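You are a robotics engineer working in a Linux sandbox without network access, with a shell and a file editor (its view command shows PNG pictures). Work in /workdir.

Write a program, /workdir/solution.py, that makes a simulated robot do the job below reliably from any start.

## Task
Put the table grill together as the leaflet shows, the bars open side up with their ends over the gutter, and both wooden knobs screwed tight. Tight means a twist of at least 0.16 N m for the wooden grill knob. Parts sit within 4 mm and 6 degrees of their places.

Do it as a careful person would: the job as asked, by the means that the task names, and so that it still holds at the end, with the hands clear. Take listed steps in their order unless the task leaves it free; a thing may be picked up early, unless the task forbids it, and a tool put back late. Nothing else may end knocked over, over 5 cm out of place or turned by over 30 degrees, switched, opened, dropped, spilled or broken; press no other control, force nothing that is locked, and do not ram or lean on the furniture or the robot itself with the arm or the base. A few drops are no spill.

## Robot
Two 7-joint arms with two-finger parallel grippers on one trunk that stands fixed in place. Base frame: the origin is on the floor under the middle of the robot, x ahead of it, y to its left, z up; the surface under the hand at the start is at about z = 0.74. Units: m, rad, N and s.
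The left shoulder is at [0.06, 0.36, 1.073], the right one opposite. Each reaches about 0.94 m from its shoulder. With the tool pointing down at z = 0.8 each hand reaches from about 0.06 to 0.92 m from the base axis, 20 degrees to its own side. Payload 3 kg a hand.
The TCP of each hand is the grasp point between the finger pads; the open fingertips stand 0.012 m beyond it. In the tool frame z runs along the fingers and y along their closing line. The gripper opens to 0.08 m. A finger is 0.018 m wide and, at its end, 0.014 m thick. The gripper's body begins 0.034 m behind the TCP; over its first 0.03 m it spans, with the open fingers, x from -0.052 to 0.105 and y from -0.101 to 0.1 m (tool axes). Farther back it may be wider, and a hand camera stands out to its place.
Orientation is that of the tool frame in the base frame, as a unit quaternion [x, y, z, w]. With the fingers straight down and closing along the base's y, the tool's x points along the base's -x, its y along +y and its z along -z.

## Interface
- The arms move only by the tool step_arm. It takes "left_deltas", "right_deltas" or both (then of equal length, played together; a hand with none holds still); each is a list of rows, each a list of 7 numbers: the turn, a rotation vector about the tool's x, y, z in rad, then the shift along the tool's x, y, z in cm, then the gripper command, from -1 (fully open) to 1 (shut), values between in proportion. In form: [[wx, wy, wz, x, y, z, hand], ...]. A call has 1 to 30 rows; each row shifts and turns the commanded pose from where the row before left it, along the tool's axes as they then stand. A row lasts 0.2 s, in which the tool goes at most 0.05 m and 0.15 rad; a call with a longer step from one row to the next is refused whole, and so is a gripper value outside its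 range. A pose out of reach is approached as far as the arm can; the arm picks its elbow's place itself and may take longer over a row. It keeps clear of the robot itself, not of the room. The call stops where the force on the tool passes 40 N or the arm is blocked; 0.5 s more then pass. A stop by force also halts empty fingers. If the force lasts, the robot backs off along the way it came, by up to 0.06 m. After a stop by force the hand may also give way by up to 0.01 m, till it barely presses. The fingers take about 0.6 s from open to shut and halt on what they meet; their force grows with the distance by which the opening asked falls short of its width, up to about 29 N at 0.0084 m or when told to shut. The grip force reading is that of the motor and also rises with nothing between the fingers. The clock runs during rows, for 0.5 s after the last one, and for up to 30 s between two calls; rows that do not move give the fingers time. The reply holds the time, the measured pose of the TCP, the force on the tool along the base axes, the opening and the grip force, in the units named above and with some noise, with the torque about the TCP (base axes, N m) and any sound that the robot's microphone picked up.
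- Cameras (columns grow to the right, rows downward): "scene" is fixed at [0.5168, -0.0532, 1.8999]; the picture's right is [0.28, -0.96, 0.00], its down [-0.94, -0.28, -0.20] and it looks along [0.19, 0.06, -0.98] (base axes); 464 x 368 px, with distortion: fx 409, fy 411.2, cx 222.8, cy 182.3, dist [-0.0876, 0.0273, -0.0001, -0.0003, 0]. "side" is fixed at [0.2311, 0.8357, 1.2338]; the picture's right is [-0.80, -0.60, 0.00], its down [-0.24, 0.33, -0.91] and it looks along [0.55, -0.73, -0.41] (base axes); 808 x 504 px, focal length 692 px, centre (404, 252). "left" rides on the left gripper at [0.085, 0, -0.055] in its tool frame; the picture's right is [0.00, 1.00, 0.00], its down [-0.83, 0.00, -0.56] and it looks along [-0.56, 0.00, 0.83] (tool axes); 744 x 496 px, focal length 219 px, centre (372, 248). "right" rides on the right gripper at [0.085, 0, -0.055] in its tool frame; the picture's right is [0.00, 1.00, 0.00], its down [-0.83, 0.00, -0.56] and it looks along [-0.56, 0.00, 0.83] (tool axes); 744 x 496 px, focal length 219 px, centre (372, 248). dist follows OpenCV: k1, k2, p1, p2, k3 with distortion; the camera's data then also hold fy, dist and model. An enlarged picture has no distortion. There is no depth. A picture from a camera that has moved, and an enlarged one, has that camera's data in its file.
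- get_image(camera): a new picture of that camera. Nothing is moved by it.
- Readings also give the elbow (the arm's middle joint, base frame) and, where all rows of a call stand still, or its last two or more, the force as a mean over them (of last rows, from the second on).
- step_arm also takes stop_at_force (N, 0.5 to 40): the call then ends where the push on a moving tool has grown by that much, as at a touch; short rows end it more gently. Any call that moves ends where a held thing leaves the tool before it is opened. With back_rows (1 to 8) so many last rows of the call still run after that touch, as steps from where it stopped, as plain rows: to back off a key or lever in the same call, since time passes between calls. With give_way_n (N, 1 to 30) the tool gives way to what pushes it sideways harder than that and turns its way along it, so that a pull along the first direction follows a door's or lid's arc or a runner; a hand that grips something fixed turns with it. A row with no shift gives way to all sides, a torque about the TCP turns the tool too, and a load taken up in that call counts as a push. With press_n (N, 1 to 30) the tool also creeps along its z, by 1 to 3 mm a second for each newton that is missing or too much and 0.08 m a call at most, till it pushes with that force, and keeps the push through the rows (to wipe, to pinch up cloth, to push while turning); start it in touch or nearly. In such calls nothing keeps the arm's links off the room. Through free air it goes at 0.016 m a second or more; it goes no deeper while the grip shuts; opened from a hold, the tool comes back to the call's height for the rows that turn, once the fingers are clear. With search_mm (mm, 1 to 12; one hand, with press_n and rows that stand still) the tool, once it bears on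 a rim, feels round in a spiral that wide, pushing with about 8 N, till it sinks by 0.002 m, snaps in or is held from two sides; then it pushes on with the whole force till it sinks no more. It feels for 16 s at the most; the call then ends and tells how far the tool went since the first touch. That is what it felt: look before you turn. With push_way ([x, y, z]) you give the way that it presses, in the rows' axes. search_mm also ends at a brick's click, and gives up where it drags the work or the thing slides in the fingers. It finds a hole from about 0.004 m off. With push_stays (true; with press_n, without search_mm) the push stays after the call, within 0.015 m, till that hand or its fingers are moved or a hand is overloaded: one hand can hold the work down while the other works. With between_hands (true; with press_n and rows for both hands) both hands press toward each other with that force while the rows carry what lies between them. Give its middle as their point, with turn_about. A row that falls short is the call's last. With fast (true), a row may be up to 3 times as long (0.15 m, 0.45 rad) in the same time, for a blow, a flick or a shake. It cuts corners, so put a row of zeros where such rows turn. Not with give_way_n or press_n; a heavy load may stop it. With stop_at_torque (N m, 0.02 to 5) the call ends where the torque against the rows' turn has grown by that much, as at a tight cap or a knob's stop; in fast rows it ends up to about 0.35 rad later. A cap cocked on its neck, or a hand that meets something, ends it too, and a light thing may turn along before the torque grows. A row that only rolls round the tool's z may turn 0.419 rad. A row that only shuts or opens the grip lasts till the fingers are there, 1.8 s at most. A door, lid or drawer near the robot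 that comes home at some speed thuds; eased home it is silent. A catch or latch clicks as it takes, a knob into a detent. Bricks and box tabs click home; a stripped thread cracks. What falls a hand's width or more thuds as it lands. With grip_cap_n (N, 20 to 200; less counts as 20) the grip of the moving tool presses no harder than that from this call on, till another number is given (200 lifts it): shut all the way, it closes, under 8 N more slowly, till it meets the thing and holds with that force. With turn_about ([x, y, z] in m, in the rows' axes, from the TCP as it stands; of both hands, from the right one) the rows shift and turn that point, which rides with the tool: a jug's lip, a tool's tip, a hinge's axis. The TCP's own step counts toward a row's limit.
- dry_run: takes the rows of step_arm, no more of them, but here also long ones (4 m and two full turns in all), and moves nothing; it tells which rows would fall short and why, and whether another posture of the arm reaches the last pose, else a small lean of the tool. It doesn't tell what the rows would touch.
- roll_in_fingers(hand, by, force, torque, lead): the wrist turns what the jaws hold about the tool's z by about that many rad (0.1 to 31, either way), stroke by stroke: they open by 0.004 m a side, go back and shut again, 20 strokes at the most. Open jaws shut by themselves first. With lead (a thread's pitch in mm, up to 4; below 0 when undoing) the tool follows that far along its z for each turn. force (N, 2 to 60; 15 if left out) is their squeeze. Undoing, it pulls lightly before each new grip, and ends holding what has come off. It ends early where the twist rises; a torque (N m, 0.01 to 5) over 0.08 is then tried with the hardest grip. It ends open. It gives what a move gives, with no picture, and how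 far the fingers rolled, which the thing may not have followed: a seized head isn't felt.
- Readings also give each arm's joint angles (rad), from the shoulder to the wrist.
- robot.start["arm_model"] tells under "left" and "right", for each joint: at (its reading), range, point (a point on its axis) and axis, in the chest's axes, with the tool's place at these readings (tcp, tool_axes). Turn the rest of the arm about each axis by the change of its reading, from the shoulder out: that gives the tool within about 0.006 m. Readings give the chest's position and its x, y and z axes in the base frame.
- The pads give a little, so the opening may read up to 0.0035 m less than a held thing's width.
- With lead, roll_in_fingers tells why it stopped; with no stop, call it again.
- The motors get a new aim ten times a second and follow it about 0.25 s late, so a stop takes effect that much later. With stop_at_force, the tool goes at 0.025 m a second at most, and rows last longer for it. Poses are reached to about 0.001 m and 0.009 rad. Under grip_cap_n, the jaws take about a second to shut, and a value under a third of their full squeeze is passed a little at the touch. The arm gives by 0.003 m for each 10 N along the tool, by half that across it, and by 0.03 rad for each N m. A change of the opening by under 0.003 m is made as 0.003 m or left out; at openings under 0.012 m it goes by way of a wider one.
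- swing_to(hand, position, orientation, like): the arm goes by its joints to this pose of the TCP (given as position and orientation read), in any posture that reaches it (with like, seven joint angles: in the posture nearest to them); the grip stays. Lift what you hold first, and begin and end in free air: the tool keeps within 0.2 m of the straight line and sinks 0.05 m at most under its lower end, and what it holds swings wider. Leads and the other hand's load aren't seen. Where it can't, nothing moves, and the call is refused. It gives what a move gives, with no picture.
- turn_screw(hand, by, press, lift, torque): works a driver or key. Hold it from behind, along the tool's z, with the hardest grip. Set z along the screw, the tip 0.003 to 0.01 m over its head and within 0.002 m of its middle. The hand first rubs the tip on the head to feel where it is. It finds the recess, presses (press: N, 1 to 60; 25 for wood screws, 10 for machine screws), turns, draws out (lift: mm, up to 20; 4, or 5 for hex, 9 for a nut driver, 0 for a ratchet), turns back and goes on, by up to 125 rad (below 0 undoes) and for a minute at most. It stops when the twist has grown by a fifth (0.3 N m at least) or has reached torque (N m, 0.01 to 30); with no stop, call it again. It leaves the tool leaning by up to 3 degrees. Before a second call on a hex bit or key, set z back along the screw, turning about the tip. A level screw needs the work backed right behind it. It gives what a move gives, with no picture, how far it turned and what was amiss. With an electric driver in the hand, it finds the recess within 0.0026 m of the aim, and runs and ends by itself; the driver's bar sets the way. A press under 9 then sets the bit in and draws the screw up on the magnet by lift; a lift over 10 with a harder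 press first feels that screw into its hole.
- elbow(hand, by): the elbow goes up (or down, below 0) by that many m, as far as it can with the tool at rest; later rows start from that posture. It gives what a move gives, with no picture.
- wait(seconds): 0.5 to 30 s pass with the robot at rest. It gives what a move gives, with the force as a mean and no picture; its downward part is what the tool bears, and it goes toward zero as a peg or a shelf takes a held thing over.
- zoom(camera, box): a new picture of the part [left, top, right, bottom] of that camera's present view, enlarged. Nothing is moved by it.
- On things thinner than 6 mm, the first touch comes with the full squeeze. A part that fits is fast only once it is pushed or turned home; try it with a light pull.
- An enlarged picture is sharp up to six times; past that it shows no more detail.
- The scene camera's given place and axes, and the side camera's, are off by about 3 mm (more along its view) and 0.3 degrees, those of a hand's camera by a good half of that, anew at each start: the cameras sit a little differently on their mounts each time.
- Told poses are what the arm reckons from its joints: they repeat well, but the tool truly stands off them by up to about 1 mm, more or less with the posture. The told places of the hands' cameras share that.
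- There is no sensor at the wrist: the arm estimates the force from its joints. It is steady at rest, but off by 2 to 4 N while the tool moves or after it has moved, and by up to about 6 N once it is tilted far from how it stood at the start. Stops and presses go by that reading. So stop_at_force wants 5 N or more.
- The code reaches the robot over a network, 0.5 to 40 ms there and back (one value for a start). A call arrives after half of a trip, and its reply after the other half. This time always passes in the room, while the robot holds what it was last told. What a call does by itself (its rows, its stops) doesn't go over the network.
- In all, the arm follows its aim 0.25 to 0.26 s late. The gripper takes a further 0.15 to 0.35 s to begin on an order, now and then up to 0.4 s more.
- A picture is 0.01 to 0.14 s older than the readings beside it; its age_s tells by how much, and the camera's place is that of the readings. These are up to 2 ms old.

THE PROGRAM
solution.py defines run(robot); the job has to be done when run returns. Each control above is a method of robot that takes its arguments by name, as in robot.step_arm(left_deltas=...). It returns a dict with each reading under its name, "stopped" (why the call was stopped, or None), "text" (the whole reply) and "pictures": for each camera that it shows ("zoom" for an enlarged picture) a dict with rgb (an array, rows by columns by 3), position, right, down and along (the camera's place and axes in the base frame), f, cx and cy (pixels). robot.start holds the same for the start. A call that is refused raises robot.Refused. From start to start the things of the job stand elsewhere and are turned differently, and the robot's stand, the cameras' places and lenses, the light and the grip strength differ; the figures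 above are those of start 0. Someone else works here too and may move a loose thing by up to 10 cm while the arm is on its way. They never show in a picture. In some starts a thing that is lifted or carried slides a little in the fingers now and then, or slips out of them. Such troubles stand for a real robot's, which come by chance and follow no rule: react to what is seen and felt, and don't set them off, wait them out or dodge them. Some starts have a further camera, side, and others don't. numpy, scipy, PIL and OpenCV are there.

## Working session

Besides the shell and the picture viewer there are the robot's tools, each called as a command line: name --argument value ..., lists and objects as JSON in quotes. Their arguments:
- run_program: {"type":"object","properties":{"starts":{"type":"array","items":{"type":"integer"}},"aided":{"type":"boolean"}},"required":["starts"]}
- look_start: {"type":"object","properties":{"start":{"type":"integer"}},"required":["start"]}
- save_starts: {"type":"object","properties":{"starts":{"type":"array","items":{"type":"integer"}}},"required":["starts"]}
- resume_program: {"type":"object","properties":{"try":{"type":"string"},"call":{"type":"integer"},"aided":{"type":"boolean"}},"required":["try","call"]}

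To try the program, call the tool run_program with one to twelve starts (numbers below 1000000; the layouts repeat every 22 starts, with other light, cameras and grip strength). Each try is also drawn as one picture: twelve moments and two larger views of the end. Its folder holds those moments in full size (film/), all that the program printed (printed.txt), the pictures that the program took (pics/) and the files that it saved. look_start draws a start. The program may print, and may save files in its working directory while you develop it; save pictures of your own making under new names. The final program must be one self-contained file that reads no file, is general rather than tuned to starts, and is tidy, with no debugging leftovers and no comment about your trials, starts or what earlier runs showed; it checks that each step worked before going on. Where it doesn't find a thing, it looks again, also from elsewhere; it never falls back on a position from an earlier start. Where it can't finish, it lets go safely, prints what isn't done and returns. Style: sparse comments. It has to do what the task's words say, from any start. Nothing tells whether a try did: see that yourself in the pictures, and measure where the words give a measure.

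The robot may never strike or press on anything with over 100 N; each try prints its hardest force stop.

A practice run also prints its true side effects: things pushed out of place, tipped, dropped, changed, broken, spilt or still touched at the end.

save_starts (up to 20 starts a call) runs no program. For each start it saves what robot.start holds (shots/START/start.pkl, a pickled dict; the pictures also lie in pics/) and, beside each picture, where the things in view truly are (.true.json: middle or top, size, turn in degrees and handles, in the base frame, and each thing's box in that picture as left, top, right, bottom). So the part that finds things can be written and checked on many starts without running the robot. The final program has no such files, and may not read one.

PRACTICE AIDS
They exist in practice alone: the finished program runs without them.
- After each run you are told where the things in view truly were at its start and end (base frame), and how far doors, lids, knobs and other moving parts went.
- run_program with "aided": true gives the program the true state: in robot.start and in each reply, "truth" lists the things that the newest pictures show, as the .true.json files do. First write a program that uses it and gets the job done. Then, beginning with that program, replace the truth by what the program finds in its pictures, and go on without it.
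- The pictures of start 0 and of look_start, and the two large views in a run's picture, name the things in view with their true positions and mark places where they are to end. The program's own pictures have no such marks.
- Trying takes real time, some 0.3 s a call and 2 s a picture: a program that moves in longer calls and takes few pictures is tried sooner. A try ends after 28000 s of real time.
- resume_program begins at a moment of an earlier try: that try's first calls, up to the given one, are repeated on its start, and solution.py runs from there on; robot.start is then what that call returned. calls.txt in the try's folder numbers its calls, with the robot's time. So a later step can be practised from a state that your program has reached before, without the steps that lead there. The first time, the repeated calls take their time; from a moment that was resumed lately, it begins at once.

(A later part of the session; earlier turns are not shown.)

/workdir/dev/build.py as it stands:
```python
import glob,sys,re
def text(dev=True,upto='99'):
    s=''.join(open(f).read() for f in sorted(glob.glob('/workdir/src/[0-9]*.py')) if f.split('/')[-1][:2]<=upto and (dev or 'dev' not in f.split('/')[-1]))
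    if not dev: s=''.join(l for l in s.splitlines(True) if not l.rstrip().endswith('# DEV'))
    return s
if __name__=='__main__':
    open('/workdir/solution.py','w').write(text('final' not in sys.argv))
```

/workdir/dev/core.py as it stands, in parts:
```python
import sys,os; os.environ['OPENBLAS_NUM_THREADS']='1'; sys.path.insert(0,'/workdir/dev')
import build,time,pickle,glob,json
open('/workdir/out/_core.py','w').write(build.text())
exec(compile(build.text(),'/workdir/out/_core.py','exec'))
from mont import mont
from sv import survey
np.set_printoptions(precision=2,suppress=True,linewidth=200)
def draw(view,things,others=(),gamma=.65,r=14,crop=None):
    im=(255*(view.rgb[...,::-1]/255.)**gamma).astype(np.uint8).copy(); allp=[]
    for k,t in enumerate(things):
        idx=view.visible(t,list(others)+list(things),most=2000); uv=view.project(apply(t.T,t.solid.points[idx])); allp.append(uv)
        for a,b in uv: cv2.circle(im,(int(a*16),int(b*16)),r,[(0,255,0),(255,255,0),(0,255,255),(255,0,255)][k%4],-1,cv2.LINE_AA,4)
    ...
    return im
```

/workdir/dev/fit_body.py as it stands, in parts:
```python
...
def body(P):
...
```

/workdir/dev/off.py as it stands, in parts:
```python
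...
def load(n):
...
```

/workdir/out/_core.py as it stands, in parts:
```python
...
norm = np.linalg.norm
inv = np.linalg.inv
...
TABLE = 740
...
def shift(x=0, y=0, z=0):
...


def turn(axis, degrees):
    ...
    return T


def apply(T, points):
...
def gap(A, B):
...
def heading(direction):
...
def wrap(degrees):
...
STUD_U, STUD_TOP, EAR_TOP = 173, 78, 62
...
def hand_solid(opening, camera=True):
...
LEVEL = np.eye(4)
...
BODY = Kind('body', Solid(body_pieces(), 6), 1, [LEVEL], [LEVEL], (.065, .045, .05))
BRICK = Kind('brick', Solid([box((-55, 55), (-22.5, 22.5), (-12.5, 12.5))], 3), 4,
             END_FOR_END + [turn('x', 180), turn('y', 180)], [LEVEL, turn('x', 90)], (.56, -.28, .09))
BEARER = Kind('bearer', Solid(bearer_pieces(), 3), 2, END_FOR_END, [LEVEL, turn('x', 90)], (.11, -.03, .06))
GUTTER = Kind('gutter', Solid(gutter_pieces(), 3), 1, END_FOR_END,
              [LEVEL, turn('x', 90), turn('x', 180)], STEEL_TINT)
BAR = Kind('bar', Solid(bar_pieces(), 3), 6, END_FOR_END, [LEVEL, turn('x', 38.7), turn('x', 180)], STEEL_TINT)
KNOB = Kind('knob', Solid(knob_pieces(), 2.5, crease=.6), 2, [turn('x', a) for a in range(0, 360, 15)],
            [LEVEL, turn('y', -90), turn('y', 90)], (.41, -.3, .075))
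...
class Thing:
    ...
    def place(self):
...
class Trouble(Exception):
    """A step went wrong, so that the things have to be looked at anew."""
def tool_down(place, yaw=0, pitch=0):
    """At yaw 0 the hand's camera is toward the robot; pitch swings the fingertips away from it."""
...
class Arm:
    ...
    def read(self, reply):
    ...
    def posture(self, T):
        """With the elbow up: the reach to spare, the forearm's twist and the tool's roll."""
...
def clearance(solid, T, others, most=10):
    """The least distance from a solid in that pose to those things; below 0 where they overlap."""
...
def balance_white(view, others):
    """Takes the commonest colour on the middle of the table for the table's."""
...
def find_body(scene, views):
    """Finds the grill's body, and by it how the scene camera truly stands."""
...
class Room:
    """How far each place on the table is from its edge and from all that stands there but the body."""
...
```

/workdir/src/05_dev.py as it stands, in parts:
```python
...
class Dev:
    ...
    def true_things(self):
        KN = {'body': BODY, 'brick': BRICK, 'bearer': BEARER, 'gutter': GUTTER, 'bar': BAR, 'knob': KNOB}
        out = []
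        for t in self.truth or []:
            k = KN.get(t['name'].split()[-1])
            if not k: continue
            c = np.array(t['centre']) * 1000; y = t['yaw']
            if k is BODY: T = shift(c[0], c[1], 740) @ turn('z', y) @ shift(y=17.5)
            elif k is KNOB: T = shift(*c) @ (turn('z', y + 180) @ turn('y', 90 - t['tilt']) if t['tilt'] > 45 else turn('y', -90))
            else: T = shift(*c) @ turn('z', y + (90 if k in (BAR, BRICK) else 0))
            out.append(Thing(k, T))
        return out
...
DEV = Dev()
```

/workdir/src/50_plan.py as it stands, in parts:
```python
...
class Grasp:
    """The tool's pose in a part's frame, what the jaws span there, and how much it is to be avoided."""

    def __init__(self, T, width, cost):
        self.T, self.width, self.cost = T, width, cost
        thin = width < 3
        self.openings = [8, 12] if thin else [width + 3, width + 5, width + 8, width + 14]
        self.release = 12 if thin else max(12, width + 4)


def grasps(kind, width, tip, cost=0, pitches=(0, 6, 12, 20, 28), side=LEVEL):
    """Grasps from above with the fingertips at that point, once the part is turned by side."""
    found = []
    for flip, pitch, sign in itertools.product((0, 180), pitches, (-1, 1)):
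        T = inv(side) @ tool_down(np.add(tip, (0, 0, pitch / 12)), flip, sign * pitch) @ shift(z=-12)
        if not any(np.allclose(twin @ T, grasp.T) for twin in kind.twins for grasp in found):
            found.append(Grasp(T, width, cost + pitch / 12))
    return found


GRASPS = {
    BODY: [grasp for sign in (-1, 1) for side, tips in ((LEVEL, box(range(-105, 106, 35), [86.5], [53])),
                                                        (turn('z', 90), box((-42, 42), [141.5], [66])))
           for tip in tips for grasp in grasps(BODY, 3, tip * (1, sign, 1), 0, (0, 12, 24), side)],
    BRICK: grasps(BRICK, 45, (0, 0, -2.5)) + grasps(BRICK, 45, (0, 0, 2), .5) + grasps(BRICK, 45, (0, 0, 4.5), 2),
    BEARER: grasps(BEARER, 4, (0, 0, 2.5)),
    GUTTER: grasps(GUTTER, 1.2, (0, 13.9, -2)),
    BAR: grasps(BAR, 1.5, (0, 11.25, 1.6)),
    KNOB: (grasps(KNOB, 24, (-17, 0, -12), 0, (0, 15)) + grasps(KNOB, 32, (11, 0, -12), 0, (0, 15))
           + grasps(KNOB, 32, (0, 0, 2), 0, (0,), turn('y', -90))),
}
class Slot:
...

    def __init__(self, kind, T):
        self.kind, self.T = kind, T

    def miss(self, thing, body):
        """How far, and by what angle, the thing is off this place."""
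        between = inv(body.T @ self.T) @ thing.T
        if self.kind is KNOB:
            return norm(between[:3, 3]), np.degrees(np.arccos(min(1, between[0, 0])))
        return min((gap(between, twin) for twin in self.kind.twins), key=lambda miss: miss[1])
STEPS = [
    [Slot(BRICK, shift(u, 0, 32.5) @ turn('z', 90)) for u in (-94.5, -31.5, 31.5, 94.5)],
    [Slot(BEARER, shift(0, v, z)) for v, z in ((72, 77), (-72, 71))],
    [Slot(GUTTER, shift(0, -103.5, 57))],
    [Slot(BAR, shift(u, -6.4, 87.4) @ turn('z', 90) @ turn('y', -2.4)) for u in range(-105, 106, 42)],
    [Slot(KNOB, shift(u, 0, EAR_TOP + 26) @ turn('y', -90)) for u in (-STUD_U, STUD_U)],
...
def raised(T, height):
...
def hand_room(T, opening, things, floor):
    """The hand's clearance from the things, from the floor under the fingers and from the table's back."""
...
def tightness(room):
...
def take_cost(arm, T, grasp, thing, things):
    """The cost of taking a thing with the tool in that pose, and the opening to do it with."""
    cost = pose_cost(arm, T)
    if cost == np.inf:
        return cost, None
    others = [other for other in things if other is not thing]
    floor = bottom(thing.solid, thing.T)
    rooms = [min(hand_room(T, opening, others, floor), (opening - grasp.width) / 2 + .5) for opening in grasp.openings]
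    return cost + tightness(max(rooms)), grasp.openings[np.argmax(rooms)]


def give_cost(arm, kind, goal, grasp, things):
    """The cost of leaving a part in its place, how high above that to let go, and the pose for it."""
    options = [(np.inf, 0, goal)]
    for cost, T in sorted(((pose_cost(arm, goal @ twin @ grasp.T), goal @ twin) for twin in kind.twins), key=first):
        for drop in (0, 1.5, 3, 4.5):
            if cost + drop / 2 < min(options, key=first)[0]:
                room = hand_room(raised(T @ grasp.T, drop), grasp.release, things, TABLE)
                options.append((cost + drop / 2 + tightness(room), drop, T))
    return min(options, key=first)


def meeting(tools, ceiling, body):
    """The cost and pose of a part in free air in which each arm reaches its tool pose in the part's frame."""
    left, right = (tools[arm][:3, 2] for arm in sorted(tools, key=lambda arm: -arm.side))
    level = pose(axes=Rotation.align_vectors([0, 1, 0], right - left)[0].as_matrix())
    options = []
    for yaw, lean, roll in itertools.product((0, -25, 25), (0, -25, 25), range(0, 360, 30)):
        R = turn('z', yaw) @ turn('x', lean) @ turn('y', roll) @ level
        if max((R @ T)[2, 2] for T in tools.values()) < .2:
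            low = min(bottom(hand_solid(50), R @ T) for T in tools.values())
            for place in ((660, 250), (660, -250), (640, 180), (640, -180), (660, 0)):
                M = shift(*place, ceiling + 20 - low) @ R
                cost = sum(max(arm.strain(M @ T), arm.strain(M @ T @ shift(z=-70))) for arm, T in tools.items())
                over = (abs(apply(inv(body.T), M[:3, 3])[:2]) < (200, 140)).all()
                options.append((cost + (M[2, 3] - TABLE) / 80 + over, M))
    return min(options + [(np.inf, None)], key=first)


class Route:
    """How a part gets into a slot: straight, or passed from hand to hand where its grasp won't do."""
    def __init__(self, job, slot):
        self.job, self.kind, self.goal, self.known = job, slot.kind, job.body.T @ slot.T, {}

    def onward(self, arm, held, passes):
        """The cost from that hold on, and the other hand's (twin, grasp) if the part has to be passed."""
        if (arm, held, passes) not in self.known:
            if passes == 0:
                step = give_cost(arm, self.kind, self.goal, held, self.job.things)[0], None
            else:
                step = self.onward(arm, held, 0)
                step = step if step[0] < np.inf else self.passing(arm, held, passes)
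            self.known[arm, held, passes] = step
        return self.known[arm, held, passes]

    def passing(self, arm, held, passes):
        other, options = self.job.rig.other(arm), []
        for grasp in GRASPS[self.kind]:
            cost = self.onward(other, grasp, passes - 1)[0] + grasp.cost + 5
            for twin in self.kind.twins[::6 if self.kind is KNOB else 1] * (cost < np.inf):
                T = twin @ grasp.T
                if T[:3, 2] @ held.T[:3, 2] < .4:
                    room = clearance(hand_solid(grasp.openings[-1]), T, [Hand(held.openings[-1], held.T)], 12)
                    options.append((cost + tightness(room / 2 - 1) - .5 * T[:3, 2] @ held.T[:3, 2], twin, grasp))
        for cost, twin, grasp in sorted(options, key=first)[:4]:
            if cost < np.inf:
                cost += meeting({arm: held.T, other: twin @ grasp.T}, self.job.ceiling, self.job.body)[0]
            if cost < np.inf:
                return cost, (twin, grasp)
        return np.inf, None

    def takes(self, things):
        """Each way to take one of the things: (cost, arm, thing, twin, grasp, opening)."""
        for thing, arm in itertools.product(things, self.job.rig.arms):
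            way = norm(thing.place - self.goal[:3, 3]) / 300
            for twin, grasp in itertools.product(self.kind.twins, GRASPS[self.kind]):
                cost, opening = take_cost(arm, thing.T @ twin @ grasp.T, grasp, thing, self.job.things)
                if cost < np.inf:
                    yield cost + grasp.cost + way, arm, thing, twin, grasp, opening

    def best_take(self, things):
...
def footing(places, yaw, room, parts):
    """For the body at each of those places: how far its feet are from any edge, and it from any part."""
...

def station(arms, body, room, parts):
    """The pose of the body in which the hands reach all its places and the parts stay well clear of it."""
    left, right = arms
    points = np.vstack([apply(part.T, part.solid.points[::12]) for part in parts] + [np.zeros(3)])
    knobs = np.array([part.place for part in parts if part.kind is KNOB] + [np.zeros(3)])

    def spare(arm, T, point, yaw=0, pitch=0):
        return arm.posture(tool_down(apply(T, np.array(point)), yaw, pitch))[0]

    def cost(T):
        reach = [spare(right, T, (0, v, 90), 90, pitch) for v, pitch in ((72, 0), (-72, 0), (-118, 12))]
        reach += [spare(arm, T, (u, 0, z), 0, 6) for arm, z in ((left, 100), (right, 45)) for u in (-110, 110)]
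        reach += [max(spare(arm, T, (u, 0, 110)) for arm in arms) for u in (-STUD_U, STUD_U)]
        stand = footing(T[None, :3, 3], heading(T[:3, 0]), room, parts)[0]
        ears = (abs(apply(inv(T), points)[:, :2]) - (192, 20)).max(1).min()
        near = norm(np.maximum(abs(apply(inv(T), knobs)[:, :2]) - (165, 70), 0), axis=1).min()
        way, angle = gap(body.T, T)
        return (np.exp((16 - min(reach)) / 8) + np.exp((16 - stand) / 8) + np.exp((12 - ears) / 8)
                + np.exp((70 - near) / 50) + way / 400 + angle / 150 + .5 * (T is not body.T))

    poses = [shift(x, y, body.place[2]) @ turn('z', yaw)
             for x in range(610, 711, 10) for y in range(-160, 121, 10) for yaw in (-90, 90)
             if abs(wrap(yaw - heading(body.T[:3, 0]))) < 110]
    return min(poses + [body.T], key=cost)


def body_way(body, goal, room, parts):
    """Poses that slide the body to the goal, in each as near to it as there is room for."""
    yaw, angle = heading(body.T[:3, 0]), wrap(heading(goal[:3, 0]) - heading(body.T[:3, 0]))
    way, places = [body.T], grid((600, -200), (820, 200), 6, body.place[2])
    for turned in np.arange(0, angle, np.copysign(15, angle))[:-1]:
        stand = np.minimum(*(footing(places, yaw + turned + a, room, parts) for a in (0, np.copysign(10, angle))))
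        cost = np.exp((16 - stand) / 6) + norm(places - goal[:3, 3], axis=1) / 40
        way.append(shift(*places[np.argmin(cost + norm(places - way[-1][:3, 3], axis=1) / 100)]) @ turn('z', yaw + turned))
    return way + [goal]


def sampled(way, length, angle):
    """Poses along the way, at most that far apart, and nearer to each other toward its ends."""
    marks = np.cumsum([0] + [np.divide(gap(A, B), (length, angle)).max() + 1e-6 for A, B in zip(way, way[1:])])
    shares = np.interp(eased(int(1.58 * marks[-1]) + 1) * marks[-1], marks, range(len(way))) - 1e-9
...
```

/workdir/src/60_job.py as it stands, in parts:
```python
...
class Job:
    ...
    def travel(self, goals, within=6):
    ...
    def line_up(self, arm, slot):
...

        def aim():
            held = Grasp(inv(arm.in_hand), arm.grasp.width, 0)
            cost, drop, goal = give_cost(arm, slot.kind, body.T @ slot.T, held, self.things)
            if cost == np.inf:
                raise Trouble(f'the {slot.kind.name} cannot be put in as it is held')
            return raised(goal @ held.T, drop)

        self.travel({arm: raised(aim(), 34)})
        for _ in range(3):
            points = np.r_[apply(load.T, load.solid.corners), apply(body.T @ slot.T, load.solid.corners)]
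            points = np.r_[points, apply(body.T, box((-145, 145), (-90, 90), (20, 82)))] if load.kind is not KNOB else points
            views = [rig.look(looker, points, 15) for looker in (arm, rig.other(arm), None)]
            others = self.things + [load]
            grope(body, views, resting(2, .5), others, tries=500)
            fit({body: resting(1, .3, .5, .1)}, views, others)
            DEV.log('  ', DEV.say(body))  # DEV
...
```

```bash
cd /workdir && python3 - <<'EOF'
s=open('src/50_plan.py').read()
s=s.replace('''    def __init__(self, T, width, cost):
        self.T, self.width, self.cost = T, width, cost
        thin = width < 3
        self.openings = [8, 12] if thin else [width + 3, width + 5, width + 8, width + 14]
        self.release = 12 if thin else max(12, width + 4)
''','''    def __init__(self, T, width, cost, play):
        self.T, self.width, self.cost, self.play = T, width, cost, play
        self.openings = [width + more for more in play]
        self.release = max(12, width + 4)
''')
s=s.replace("def grasps(kind, width, tip, cost=0, pitches=(0, 6, 12, 20, 28), side=LEVEL):","def grasps(kind, width, tip, cost=0, pitches=(0, 6, 12, 20, 28), side=LEVEL, play=(3, 5, 8, 14)):")
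s=s.replace("Grasp(T, width, cost + pitch / 12))","Grasp(T, width, cost + pitch / 12, play))")
s=s.replace("grasps(BEARER, 4, (0, 0, 2.5))","grasps(BEARER, 4, (0, 0, 2.5), play=(8, 14))")
s=s.replace("grasps(GUTTER, 1.2, (0, 13.9, -2))","grasps(GUTTER, 1.2, (0, 13.9, -2), play=(6.8, 10.8))")
s=s.replace("grasps(BAR, 1.5, (0, 11.25, 1.6))","grasps(BAR, 1.5, (0, 11.25, 1.6), play=(6.5,))")
s=s.replace("           + grasps(KNOB, 32, (0, 0, 2), 0, (0,), turn('y', -90))),","           + grasps(KNOB, 52, (0, 0, -10), 2, (0,), turn('z', 90)) + grasps(KNOB, 32, (0, 0, 2), 0, (0,), turn('y', -90))),")
s=s.replace("    return cost + tightness(max(rooms)), grasp.openings[np.argmax(rooms)]","    best = np.argmax(np.add(rooms, np.arange(len(rooms)) / 100))\n    return cost + tightness(rooms[best]), grasp.openings[best]")
s=s.replace('''    def __init__(self, kind, T):
        self.kind, self.T = kind, T

    def miss''','''    def __init__(self, kind, T):
        self.kind, self.T = kind, T
        # Where a wall is too near for the fingers, a brick is set on one edge and let go leaning.
        leans = (0, 5, -5, 8, -8, 11, -11) if kind is BRICK else (0,)
        edges = [shift(0, -22.5 * np.sign(lean), -12.5) for lean in leans]
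        self.releases = [T @ edge @ turn('x', lean) @ inv(edge) for lean, edge in zip(leans, edges)]

    def miss''')
old=s[s.index("def give_cost("):s.index("def meeting(")]
s=s.replace(old,'''def give_cost(arm, slot, body, grasp, things):
    """The cost of leaving a part in that slot, and the tool's pose for it."""
    best = np.inf, None
    tools = [body.T @ release @ twin @ grasp.T for release in slot.releases for twin in slot.kind.twins]
    for cost, T in sorted(((pose_cost(arm, T), T) for T in tools), key=first):
        for drop in (0, 1.5, 3):
            if cost + drop / 2 < best[0]:
                room = hand_room(raised(T, drop), grasp.release, things, TABLE)
                best = min(best, (cost + drop / 2 + tightness(room), raised(T, drop)), key=first)
    return best


''')
s=s.replace("self.job, self.kind, self.goal, self.known = job, slot.kind, job.body.T @ slot.T, {}","self.job, self.slot, self.kind, self.known = job, slot, slot.kind, {}")
s=s.replace("give_cost(arm, self.kind, self.goal, held, self.job.things)[0]","give_cost(arm, self.slot, self.job.body, held, self.job.things)[0]")
s=s.replace("way = norm(thing.place - self.goal[:3, 3]) / 300","way = norm(thing.place - self.job.body.place) / 300")
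s=s.replace("for twin in self.kind.twins[::6 if self.kind is KNOB else 1] * (cost < np.inf):\n                T = twin @ grasp.T\n                if T","for twin in self.kind.twins[::6 if self.kind is KNOB else 1]:\n                T = twin @ grasp.T\n                if cost < np.inf and T")
old=s[s.index("def station("):s.index("def body_way(")]
s=s.replace(old,'''def station(arms, body, room, parts):
    """The pose of the body in which the hands reach all its places and it hinders the taking of no part."""
    left, right = arms
    points = np.vstack([apply(part.T, part.solid.points[::12]) for part in parts] + [np.zeros(3)])
    holds = {part: [T for twin in part.kind.twins for grasp in GRASPS[part.kind]
                    for T in [part.T @ twin @ grasp.T] if T[2, 2] < -.96][::2] for part in parts}

    def spare(arm, T, point, yaw=0, pitch=0):
        return arm.posture(tool_down(apply(T, np.array(point)), yaw, pitch))[0]

    def awkwardness(T):
        reach = [spare(left, T, (u, 0, 100), 0, 6) for u in (-110, 110)]
        reach += [max(spare(arm, T, (u, 0, 110)) for arm in arms) for u in (-STUD_U, STUD_U)]
        if any(part.kind in (BRICK, BEARER, GUTTER) for part in parts):
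            reach += [spare(right, T, (0, v, 90), 90, pitch) for v, pitch in ((72, 0), (-72, 0), (-118, 12))]
            reach += [spare(right, T, (u, 0, 45), 0, 6) for u in (-110, 110)]
        stand = footing(T[None, :3, 3], heading(T[:3, 0]), room, parts)[0]
        ears = (abs(apply(inv(T), points)[:, :2]) - (192, 20)).max(1).min()
        way, angle = gap(body.T, T)
        return (np.exp((16 - min(reach)) / 8) + np.exp((16 - stand) / 8) + np.exp((12 - ears) / 8)
                + way / 400 + angle / 150 + 1.5 * (T is not body.T))

    def hindrance(part, T):
        rooms = []
        for hold in holds[part]:
            rooms.append(clearance(hand_solid(30), hold, [Thing(BODY, T)], 10))
            if rooms[-1] == 10:
                break
        return min(4, np.exp((6 - max(rooms + [0])) / 3))

    poses = [shift(x, y, body.place[2]) @ turn('z', yaw)
             for x in range(610, 711, 10) for y in range(-160, 121, 10) for yaw in (-90, 90)
             if abs(wrap(yaw - heading(body.T[:3, 0]))) < 110]
    best = np.inf, body.T
    for cost, T in sorted(((awkwardness(T), T) for T in poses + [body.T]), key=first):
        if cost < best[0]:
            best = min(best, (cost + sum(hindrance(part, T) - hindrance(part, shift(z=-1000)) for part in parts), T), key=first)
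    return best[1]


''')
open('src/50_plan.py','w').write(s)
s=open('src/60_job.py').read()
old=s[s.index("            held = Grasp(inv(arm.in_hand)"):s.index("        self.travel({arm: raised(aim(), 34)})")]
s=s.replace(old,'''            held = Grasp(inv(arm.in_hand), arm.grasp.width, 0, arm.grasp.play)
            T = give_cost(arm, slot, body, held, self.things)[1]
            if T is None:
                raise Trouble(f'the {slot.kind.name} cannot be put in as it is held')
            return T

''')
open('src/60_job.py','w').write(s)
s=open('src/05_dev.py').read()
s=s.replace("turn('z', y + 180) @ turn('y', 90 - t['tilt'])","turn('z', y + 90) @ turn('y', 90 - t['tilt'])")
open('src/05_dev.py','w').write(s)
EOF
python3 dev/build.py; cd dev; cat > t_plan.py <<'EOF'
from off import *
class R:
    def __init__(s,n): s.start=pickle.load(open(f'../shots/{n}/start.pkl','rb'))
last=[0]
def lg(*a): last[0]=a
DEV.log=lg
for n in map(int,sys.argv[1:]):
    V=load(n); sc=V['scene']; hv=[V[k] for k in ('watchl','watchr','topl','topr','midl','midr')]
    b=find_body(sc,hv); balance_white(sc,[b]); job=Job(R(n)); job.body=b; room=Room(sc,b)
    job.parts=[t for t in DEV.true_things() if t.kind is not BODY]; T0=time.time(); out=[]
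    for k,step in enumerate(STEPS):
        if k in (0,3):
            t0=time.time(); b.T=station(job.rig.arms,b,room,[p for p in job.parts if p not in job.filled.values()]); out.append('(%d,%d %.0fs)'%(*b.place[:2],time.time()-t0))
        out.append('|')
        for slot in sorted(step, key=lambda slot: apply(job.body.T, slot.T[:3, 3])[1]):
            loose=[p for p in job.parts if p.kind is slot.kind and p not in job.filled.values()]
            take=Route(job,slot).best_take(loose)
            out.append('%s%.0f%s'%(take[0].name[0],last[0][1],'*'*last[0][3]) if take else 'NONE')
            th=take[1] if take else loose[0]; th.T=b.T@slot.T; job.filled[slot]=th
    print(n,*out,'%.0fs'%(time.time()-T0))
EOF
(python3 t_plan.py 1 0 2 3 4 7 8 > ../out/a.txt 2>&1 & python3 t_plan.py 9 11 12 14 16 17 20 > ../out/b.txt 2>&1; wait; cat ../out/a.txt ../out/b.txt)
```

```text
1 (670,20 1s) | r4 r4 r5 NONE | r2 r2 | r2 (670,20 0s) | l2 l3 l3 l3 l3 l3 | l3 l21** 8s
0 (640,50 1s) | r4 r4 r4 NONE | r2 r2 | r2 (640,50 0s) | l2 l2 l2 l2 l2 l2 | l10* l21** 10s
2 (620,70 1s) | r4 r4 r4 NONE | r1 r2 | r2 (620,70 0s) | l2 l2 l2 l2 l2 l3 | l10* l22** 10s
3 (650,-30 1s) | r4 r4 r4 NONE | r2 r2 | r2 (650,-30 0s) | l2 l2 l2 l2 l2 l2 | l11* l22** 11s
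4 (630,-60 1s) | r5 r4 r4 NONE | r2 r2 | r2 (630,-60 0s) | l2 l2 l2 l2 l2 l3 | NONE l21** 9s
7 (660,10 1s) | r4 r4 r5 NONE | r2 r1 | r4 (660,10 0s) | l2 l3 l3 l3 l2 l2 | l9* l20** 10s
8 (640,-50 1s) | r4 r4 r4 NONE | r2 r2 | r2 (640,-50 0s) | l2 l2 l2 l2 l2 l2 | l10* l1 9s
9 (650,0 1s) | r4 r4 r4 NONE | r2 r2 | r2 (650,0 0s) | l2 l2 l2 l2 l2 l2 | l9* l13* 10s
11 (630,-60 1s) | r5 r4 r4 NONE | r2 r2 | r2 (630,-60 0s) | l2 l2 l2 l2 l2 l2 | r2 l11* 10s
12 (680,0 2s) | r4 r4 r4 NONE | r2 r2 | r2 (640,-60 0s) | l2 l3 l2 l2 l2 l2 | l13* l23** 12s
14 (670,0 2s) | r4 r4 r5 NONE | r2 r2 | r2 (660,-30 0s) | l3 l3 l3 l2 l2 l2 | l12* l23** 10s
16 (620,-100 1s) | r4 r4 r4 NONE | r2 r2 | r2 (620,-100 0s) | l2 l2 l2 l2 l2 l2 | l11* l22** 8s
17 (670,-10 1s) | r4 r4 r5 NONE | r2 r2 | r2 (670,-10 0s) | l2 l3 l3 l2 l2 l2 | l9* l22** 10s
20 (620,-80 1s) | r4 r3 r3 NONE | r1 NONE | r2 (620,-80 0s) | l2 l2 l2 l2 l2 l3 | l11* l22** 10s
```

```bash
cd /workdir && wc -l src/* && cat src/00_head.py src/05_dev.py src/10_shapes.py
```

```text
   77 src/00_head.py
   60 src/05_dev.py
  211 src/10_shapes.py
  330 src/20_vision.py
  224 src/30_robot.py
  126 src/40_bench.py
  281 src/50_plan.py
  279 src/60_job.py
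 1588 total
"""Assembles the table grill. Lengths are in mm, angles in degrees, poses are 4 x 4 matrices."""
import functools
import itertools

import cv2
import numpy as np
from numpy.lib.stride_tricks import sliding_window_view
from scipy.spatial import ConvexHull
from scipy.spatial.transform import Rotation

cv2.setNumThreads(1)
RANDOM = np.random.default_rng(0)
norm = np.linalg.norm
inv = np.linalg.inv
UP = np.array([0., 0., 1.])
TABLE = 740


# ---------------------------------------------------------------- poses

def pose(place=(0, 0, 0), axes=np.eye(3)):
    T = np.eye(4)
    T[:3, :3], T[:3, 3] = axes, place
    return T


def shift(x=0, y=0, z=0):
    return pose((x, y, z))


def turn(axis, degrees):
    i, j = {'x': (1, 2), 'y': (2, 0), 'z': (0, 1)}[axis]
    c, s = np.cos(np.radians(degrees)), np.sin(np.radians(degrees))
    T = np.eye(4)
    T[i, i], T[i, j], T[j, i], T[j, j] = c, -s, s, c
    return T


def apply(T, points):
    return points @ T[:3, :3].T + T[:3, 3]


def nudged(T, step):
    """T shifted and turned (in rad) about its own origin, along the base axes."""
    return pose(T[:3, 3] + step[:3], Rotation.from_rotvec(step[3:]).as_matrix() @ T[:3, :3])


def step_between(A, B):
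    return np.r_[B[:3, 3] - A[:3, 3], Rotation.from_matrix(B[:3, :3] @ A[:3, :3].T).as_rotvec()]


def gap(A, B):
    step = step_between(A, B)
    return norm(step[:3]), np.degrees(norm(step[3:]))


def heading(direction):
    return np.degrees(np.arctan2(direction[1], direction[0]))


def wrap(degrees):
    return (degrees + 180) % 360 - 180


def unit(v):
    return v / np.maximum(norm(v, axis=-1, keepdims=True), 1e-9)


def spread(shifts, turns, axes=np.eye(3)):
    """Square root of a pose covariance, from deviations along and about the given axes."""
    root = np.zeros((6, 6))
    root[:3, :3], root[3:, 3:] = axes * shifts, axes * np.radians(turns)
    return root


def grid(low, high, step, z):
    return box(np.arange(low[0], high[0] + 1, step), np.arange(low[1], high[1] + 1, step), [z])


import time, pickle
np.set_printoptions(precision=1, suppress=True, linewidth=200)
class Dev:
    first_step = 4; truth = None; count = 0; guesses = []; t0 = time.process_time(); w0 = time.time(); quiet = False; now = 0; calls = 0
    def log(self, *a):
        if not self.quiet:
            print('[%d %.0fs]' % (self.calls, self.now), *map(self.fmt, a), file=open('log.txt', 'a'))
    def fmt(self, x):
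        if isinstance(x, (float, np.floating)) or isinstance(x, np.ndarray) and x.ndim == 0: return '%.2f' % x
        if isinstance(x, (list, tuple)): return '(' + ' '.join(map(self.fmt, x)) + ')'
        return str(x)
    def called(self, rig, control, arguments, reply):
        self.calls += 1
        self.now = reply.get('time_s', self.now)
        if reply.get('truth'):
            self.truth = reply['truth']
        extra = [l for l in reply['text'].split('\n') if l.strip() and not l.startswith(('left', 'right', 'chest', 'time', 'truth'))]
        if control not in ('zoom', 'dry_run') and (extra or reply.get('stopped')):
            self.log('   !', control, reply.get('stopped'), '|', ' / '.join(extra)[:400])
    def guess(self, g):
        self.guesses.append(g)
    def true_things(self):
        KN = {'body': BODY, 'brick': BRICK, 'bearer': BEARER, 'gutter': GUTTER, 'bar': BAR, 'knob': KNOB}
        out = []
        for t in self.truth or []:
            k = KN.get(t['name'].split()[-1])
            if not k: continue
            c = np.array(t['centre']) * 1000; y = t['yaw']
            if k is BODY: T = shift(c[0], c[1], 740) @ turn('z', y) @ shift(y=17.5)
            elif k is KNOB: T = shift(*c) @ (turn('z', y + 90) @ turn('y', 90 - t['tilt']) if t['tilt'] > 45 else turn('y', -90))
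            else: T = shift(*c) @ turn('z', y + (90 if k in (BAR, BRICK) else 0))
            out.append(Thing(k, T))
        return out
    def err(self, t):
        c = [u for u in self.true_things() if u.kind is t.kind]
        if not c: return ''
        u = min(c, key=lambda u: norm(u.place - t.place)); d = t.T[:3, 0] @ u.T[:3, 0]
        return 'err%s %.0f' % (t.place - u.place, np.degrees(np.arccos(np.clip(d if t.kind in (BODY, KNOB) else abs(d), -1, 1))))
    def say(self, t):
        return '%s %s yaw %.1f pitch %.1f roll %.1f m %.2f %s' % (t.kind.name, t.place, heading(t.T[:3, 0]), np.degrees(np.arcsin(t.T[2, 0])), np.degrees(np.arctan2(t.T[2, 1], t.T[2, 2])), t.match, self.err(t))
    def draw(self, view, things, others=()):
        im = (255 * (view.rgb[..., ::-1] / 255.) ** .65).astype(np.uint8).copy()
        for k, t in enumerate(things):
            idx = view.visible(t, list(others) + list(things), most=1200)
            for a, b in view.project(apply(t.T, t.solid.points[idx])):
                cv2.circle(im, (int(a * 16), int(b * 16)), 12, [(0, 255, 0), (255, 255, 0), (0, 255, 255), (255, 0, 255)][k % 4], -1, cv2.LINE_AA, 4)
        return im
    def show(self, tag, views, things, others=()):
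        if self.quiet: return
        t = time.process_time()
        ims = [self.draw(v, things, others) for v in views]
        ims = [cv2.resize(i, None, fx=496 / i.shape[0], fy=496 / i.shape[0]) for i in ims]
        name = '%03d_%s' % (self.calls, tag)
        cv2.imwrite('d' + name + '.jpg', np.hstack(ims), [1, 85])
        pickle.dump(dict(views=[dict(png=cv2.imencode('.png', v.rgb)[1], T=v.T, focal=v.focal, centre=v.centre, doubt=v.doubt, cam=v.camera.name, white=v.camera.white,
                                     hands=[(('arm',) if s is FOREARM else s.key, T) for s, T in v.hands]) for v in views],
                         things=[(t.kind.name, t.T) for t in things], others=[(t.kind.name, t.T) for t in others if t not in things], truth=self.truth), open('d' + name + '.pkl', 'wb'))
DEV = Dev()


# ---------------------------------------------------------------- shapes

def box(x, y, z):
    return np.array(list(itertools.product(x, y, z)), float)


def prism(axis, span, outline):
    return np.array([np.insert(np.array(p, float), axis, s) for s in span for p in outline])


def lathe(profile, x=0, y=0, sides=16):
    angles = np.arange(sides) * 2 * np.pi / sides
    return np.array([[x + r * np.cos(a), y + r * np.sin(a), z] for r, z in profile for a in angles])


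class Solid:
    """A union of convex pieces, with points sampled along its edges."""

    def __init__(self, pieces, step=4, crease=0.9):
        self.corners = np.vstack(pieces)
        self.radius = norm(self.corners, axis=1).max()
        self.low, self.high = self.corners.min(0), self.corners.max(0)
        self.hull = ConvexHull(self.corners).equations
        planes, edges, facets = [], [], []
        for piece in pieces:
            hull = ConvexHull(piece)
            faces = hull.equations
            planes.append(faces[np.unique(faces.round(4), axis=0, return_index=True)[1]])
            facets += zip(piece[hull.simplices], faces[:, :3])
            for face, k in itertools.product(range(len(faces)), range(3)):
                other = hull.neighbors[face, k]
                if other > face and faces[face, :3] @ faces[other, :3] < 0.9999:
                    a, b = piece[np.delete(hull.simplices[face], k)]
                    count = int(np.ceil(norm(b - a) / step))
                    edges += [[a + (b - a) * (i + .5) / count, unit(b - a), faces[face, :3], faces[other, :3]]
                              for i in range(count)]
        self.planes = np.vstack(planes).astype(np.float32)
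        self.first = np.cumsum([0] + [len(p) for p in planes[:-1]])
        points, tangents, left, right = np.array(edges).transpose(1, 0, 2)
        smooth = (left * right).sum(1) > crease
        # An edge that is buried, or lies flat in the union's surface, is no edge.
        covered = sum(self.distance(points + .25 * (np.cos(a) * left + np.sin(a) * np.cross(tangents, left))) < 0
                      for a in (np.arange(24) + .5) * np.pi / 12)
        keep = ((covered != 12) | smooth) & (covered < 24)
        self.points, self.tangents, self.left, self.right, self.smooth = (
            a[keep] for a in (points, tangents, left, right, smooth))
        self.glances = {}
        triangles, normals = (np.array(a) for a in zip(*facets))
        area = norm(np.cross(triangles[:, 1] - triangles[:, 0], triangles[:, 2] - triangles[:, 0]), axis=1)
        chosen = RANDOM.choice(len(area), 1000, p=area / area.sum())
        spots = np.einsum('ij,ijk->ik', RANDOM.dirichlet((1.5, 1.5, 1.5), len(chosen)), triangles[chosen])
        outside = self.distance(spots + .2 * normals[chosen]) > 0
        self.spots, self.normals = spots[outside], normals[chosen][outside]

    def distance(self, points):
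        heights = points.astype(np.float32) @ self.planes[:, :3].T + self.planes[:, 3]
        return np.maximum.reduceat(heights, self.first, axis=1).min(1)

    def nearest(self, points, most):
        points = points[((points > self.low - most) & (points < self.high + most)).all(1)]
        return min(most, self.distance(points).min()) if len(points) else most

    def hides(self, eye, points, margin=-0.15):
        start = self.planes[:, :3] @ eye.astype(np.float32) + self.planes[:, 3] - np.float32(margin)
        rate = (points - eye).astype(np.float32) @ self.planes[:, :3].T
        cross = -start / np.where(rate == 0, np.float32(1e-9), rate)
        enter = np.maximum.reduceat(np.where(rate < 0, cross, 0), self.first, axis=1)
        leave = np.minimum.reduceat(np.where(rate >= 0, cross, 1), self.first, axis=1)
        return (np.maximum(enter, 0) < np.minimum(leave, 1)).any(1)

    def outline(self, eye, stride=1):
        sight = eye - self.points
        left, right = (sight * self.left).sum(1) > 0, (sight * self.right).sum(1) > 0
        index = np.flatnonzero(np.where(self.smooth, left != right, left | right))[::stride]
        return index[~self.hides(eye, self.points[index])]

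    def top(self, T, count):
        """Points on the faces that look upward in the pose T."""
        return self.spots[self.normals @ T[2, :3] > .6][:count]

    def glance(self, eye, count):
        """A few edge points seen from roughly that side, as many across the long axis as along it."""
        key = tuple(np.round(unit(eye) * 7).astype(int))
        if key not in self.glances:
            self.glances[key] = self.outline(unit(np.array(key, float)) * 700, 1 + len(self.points) // 900)
        index = self.glances[key]
        lengthwise = abs(self.tangents[index, 0]) > .95
        groups = [g for g in (index[lengthwise], index[~lengthwise]) if len(g)]
        return np.concatenate([g[np.linspace(0, len(g) - 1, count // len(groups)).astype(int)] for g in groups])


STUD_U, STUD_TOP, EAR_TOP = 173, 78, 62


def body_pieces():
    """Origin on the table under the middle of the box, x along it, the gutter's brackets toward -y."""
    pieces = [box((-143, 143), (-88, 88), (16, 20))]
    for side in (-1, 1):
        half = [box((140, 143), (-88, 88), (20, 82)),
                box((143, 192), (-20, 20), (59, EAR_TOP)),
                lathe([(4, EAR_TOP), (4, STUD_TOP - 1), (3, STUD_TOP)], STUD_U),
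                box((100, 137), (-123, -88), (42, 46)),
                box((134, 137), (-121, -88), (46, 59)),
                prism(0, (100, 137), [(-119, 46), (-123, 46), (-123, 59), (-122, 59), (-119, 52)])]
        for edge, floor in ((-1, 56), (1, 62)):
            half.append(lathe([(11, 0), (11, 16)], 128, 73 * edge))
            half.append(box((129, 140), (72 * edge - 6.5, 72 * edge + 6.5), (floor - 5.5, floor)))
            for cheek in (-1, 1):
                profile = [(2.5, floor), (6.5, floor), (6.5, 82), (5, 82), (2.5, 75)]
                half.append(prism(0, (129, 140), [(72 * edge + cheek * v, z) for v, z in profile]))
        for pocket, cheek in itertools.product((31.5, 94.5), (-1, 1)):
            profile = [(24, 20), (29, 20), (29, 27), (26, 27)]
            half.append(prism(1, (-45, 45), [(pocket + cheek * u, z) for u, z in profile]))
        pieces += [piece * (side, 1, 1) for piece in half]
        pieces.append(box((-140, 140), (85 * side, 88 * side), (20, 70)))
        profile = [(56.8, 20), (61.3, 20), (61.3, 27), (58.7, 27)]
        pieces.append(prism(0, (-125, 125), [(side * v, z) for v, z in profile]))
    return pieces


def bearer_pieces():
    notches = (np.arange(6) - 2.5) * 42
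    starts = [[(-139, -15), (-139, 15)]] + [[(x, -15), (x, 5), (x + 12.8, 15)] for x in notches]
    ends = [[(x, -15), (x, 5), (x - 12.8, 15)] for x in notches] + [[(139, -15), (139, 15)]]
    return [prism(1, (-2, 2), a + b) for a, b in zip(starts, ends)]


def gutter_pieces():
    pieces = [box((-132, 132), (-14.5, 14.5), (-11, -9.8))]
    for side in (-1, 1):
        pieces.append(box((-132, 132), (13.3 * side, 14.5 * side), (-9.8, 11)))
        pieces.append(box((129 * side, 132 * side), (-13.3, 13.3), (-9.8, 11)))
    return pieces


def bar_pieces():
    flank = [(0, -8.65), (12, .95), (10.5, 1.6), (0, -6.15)]
    wall = [(12, .95), (10.5, 1.6), (10.5, 8.65), (12, 8.65)]
    return [prism(0, (-98, 98), [(side * y, z) for y, z in part]) for side in (-1, 1) for part in (flank, wall)]


def knob_pieces():
    """The axis is x, from the bored neck to the head."""
    profiles = ([(12, -26), (12, -8)], [(12, -8), (16, -.5), (16, 21.5), (11, 26)], [(4.5, -26.3), (4.5, -26)])
    return [lathe(profile, sides=24)[:, [2, 0, 1]] for profile in profiles]


@functools.lru_cache(None)
def hand_solid(opening, camera=True):
    pieces = [prism(1, (-101, 101), [(-20, -34), (20, -34), (31, -55), (31, -105), (-31, -105), (-31, -55)]),
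              box((-52, -30), (-17, 17), (-90, -38)),
              lathe([(46, -105), (46, -260)], sides=8)]
    if camera:
        pieces.append(prism(1, (-16, 16), [(72, -52), (95, -43), (114, -68), (96, -90), (72, -90)]))
        pieces.append(box((30, 80), (-10, 10), (-100, -70)))
    for side in (-1, 1):
        face = opening / 2
        pieces.append(box((-9, 9), (face * side, (face + 14) * side), (-7, 12)))
        flare = [(3, -7), (15, -7), (27, -25), (27, -34), (10, -34)]
        pieces.append(prism(0, (-10, 10), [((face + y) * side, z) for y, z in flare]))
    solid = Solid(pieces, step=7); solid.key = (opening, camera); return solid  # DEV
    return Solid(pieces, step=7)


FOREARM = Solid([lathe([(60, -60), (60, 430)], sides=8)], step=40)


class FingerPads:
    """The edges of the open finger pads that the hand's own camera sees."""
    radius = 55

    def __init__(self):
        x, root, tip = 8.74, -6.23, 8.82
        lines = [((x, 41, tip), (x, 53, tip)), ((x, 49.43, -5), (x, 49.43, 8)), ((x, 54.24, -3), (x, 54.24, 8)),
                 ((x, 41, root), (x, 48, root)), ((-x, 41, root), (-x, 48, root)), ((8, 48.47, root), (-8, 48.47, root))]
        lines += [((s * 8, 40, root), (s * 4, 40, root)) for s in (-1, 1)]
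        lines += [((s * x, 40, -6), (s * x, 40, -1)) for s in (-1, 1)]
        lines = np.array(lines)
        lines = np.r_[lines, lines * (1, -1, 1)]
        self.points = np.vstack([np.linspace(a, b, 8) for a, b in lines])
        self.tangents = np.repeat(unit(lines[:, 1] - lines[:, 0]), 8, axis=0)
        self.solid = self

    def outline(self, eye, stride=1):
        return np.arange(len(self.points))


class Kind:
    """twins: turns that leave it the same; rests: ways it can lie, the usual first; tint: see likeness()."""

    def __init__(self, name, solid, count, twins, rests, tint):
        self.name, self.solid, self.count, self.twins, self.tint = name, solid, count, twins, tint
        self.merit = dict(body=.3,brick=.5,bearer=.5,gutter=.42,bar=.48,knob=.46)[name]
        self.rests = [shift(z=-apply(R, solid.corners)[:, 2].min()) @ R for R in rests]


LEVEL = np.eye(4)
END_FOR_END = [LEVEL, turn('z', 180)]
TABLE_TINT, STEEL_TINT = (0, 0, .035), (.09, -.01, .05)
BODY = Kind('body', Solid(body_pieces(), 6), 1, [LEVEL], [LEVEL], (.065, .045, .05))
BRICK = Kind('brick', Solid([box((-55, 55), (-22.5, 22.5), (-12.5, 12.5))], 3), 4,
             END_FOR_END + [turn('x', 180), turn('y', 180)], [LEVEL, turn('x', 90)], (.56, -.28, .09))
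BEARER = Kind('bearer', Solid(bearer_pieces(), 3), 2, END_FOR_END, [LEVEL, turn('x', 90)], (.11, -.03, .06))
GUTTER = Kind('gutter', Solid(gutter_pieces(), 3), 1, END_FOR_END,
              [LEVEL, turn('x', 90), turn('x', 180)], STEEL_TINT)
BAR = Kind('bar', Solid(bar_pieces(), 3), 6, END_FOR_END, [LEVEL, turn('x', 38.7), turn('x', 180)], STEEL_TINT)
KNOB = Kind('knob', Solid(knob_pieces(), 2.5, crease=.6), 2, [turn('x', a) for a in range(0, 360, 15)],
            [LEVEL, turn('y', -90), turn('y', 90)], (.41, -.3, .075))
PARTS = [BRICK, BEARER, GUTTER, BAR, KNOB]
```

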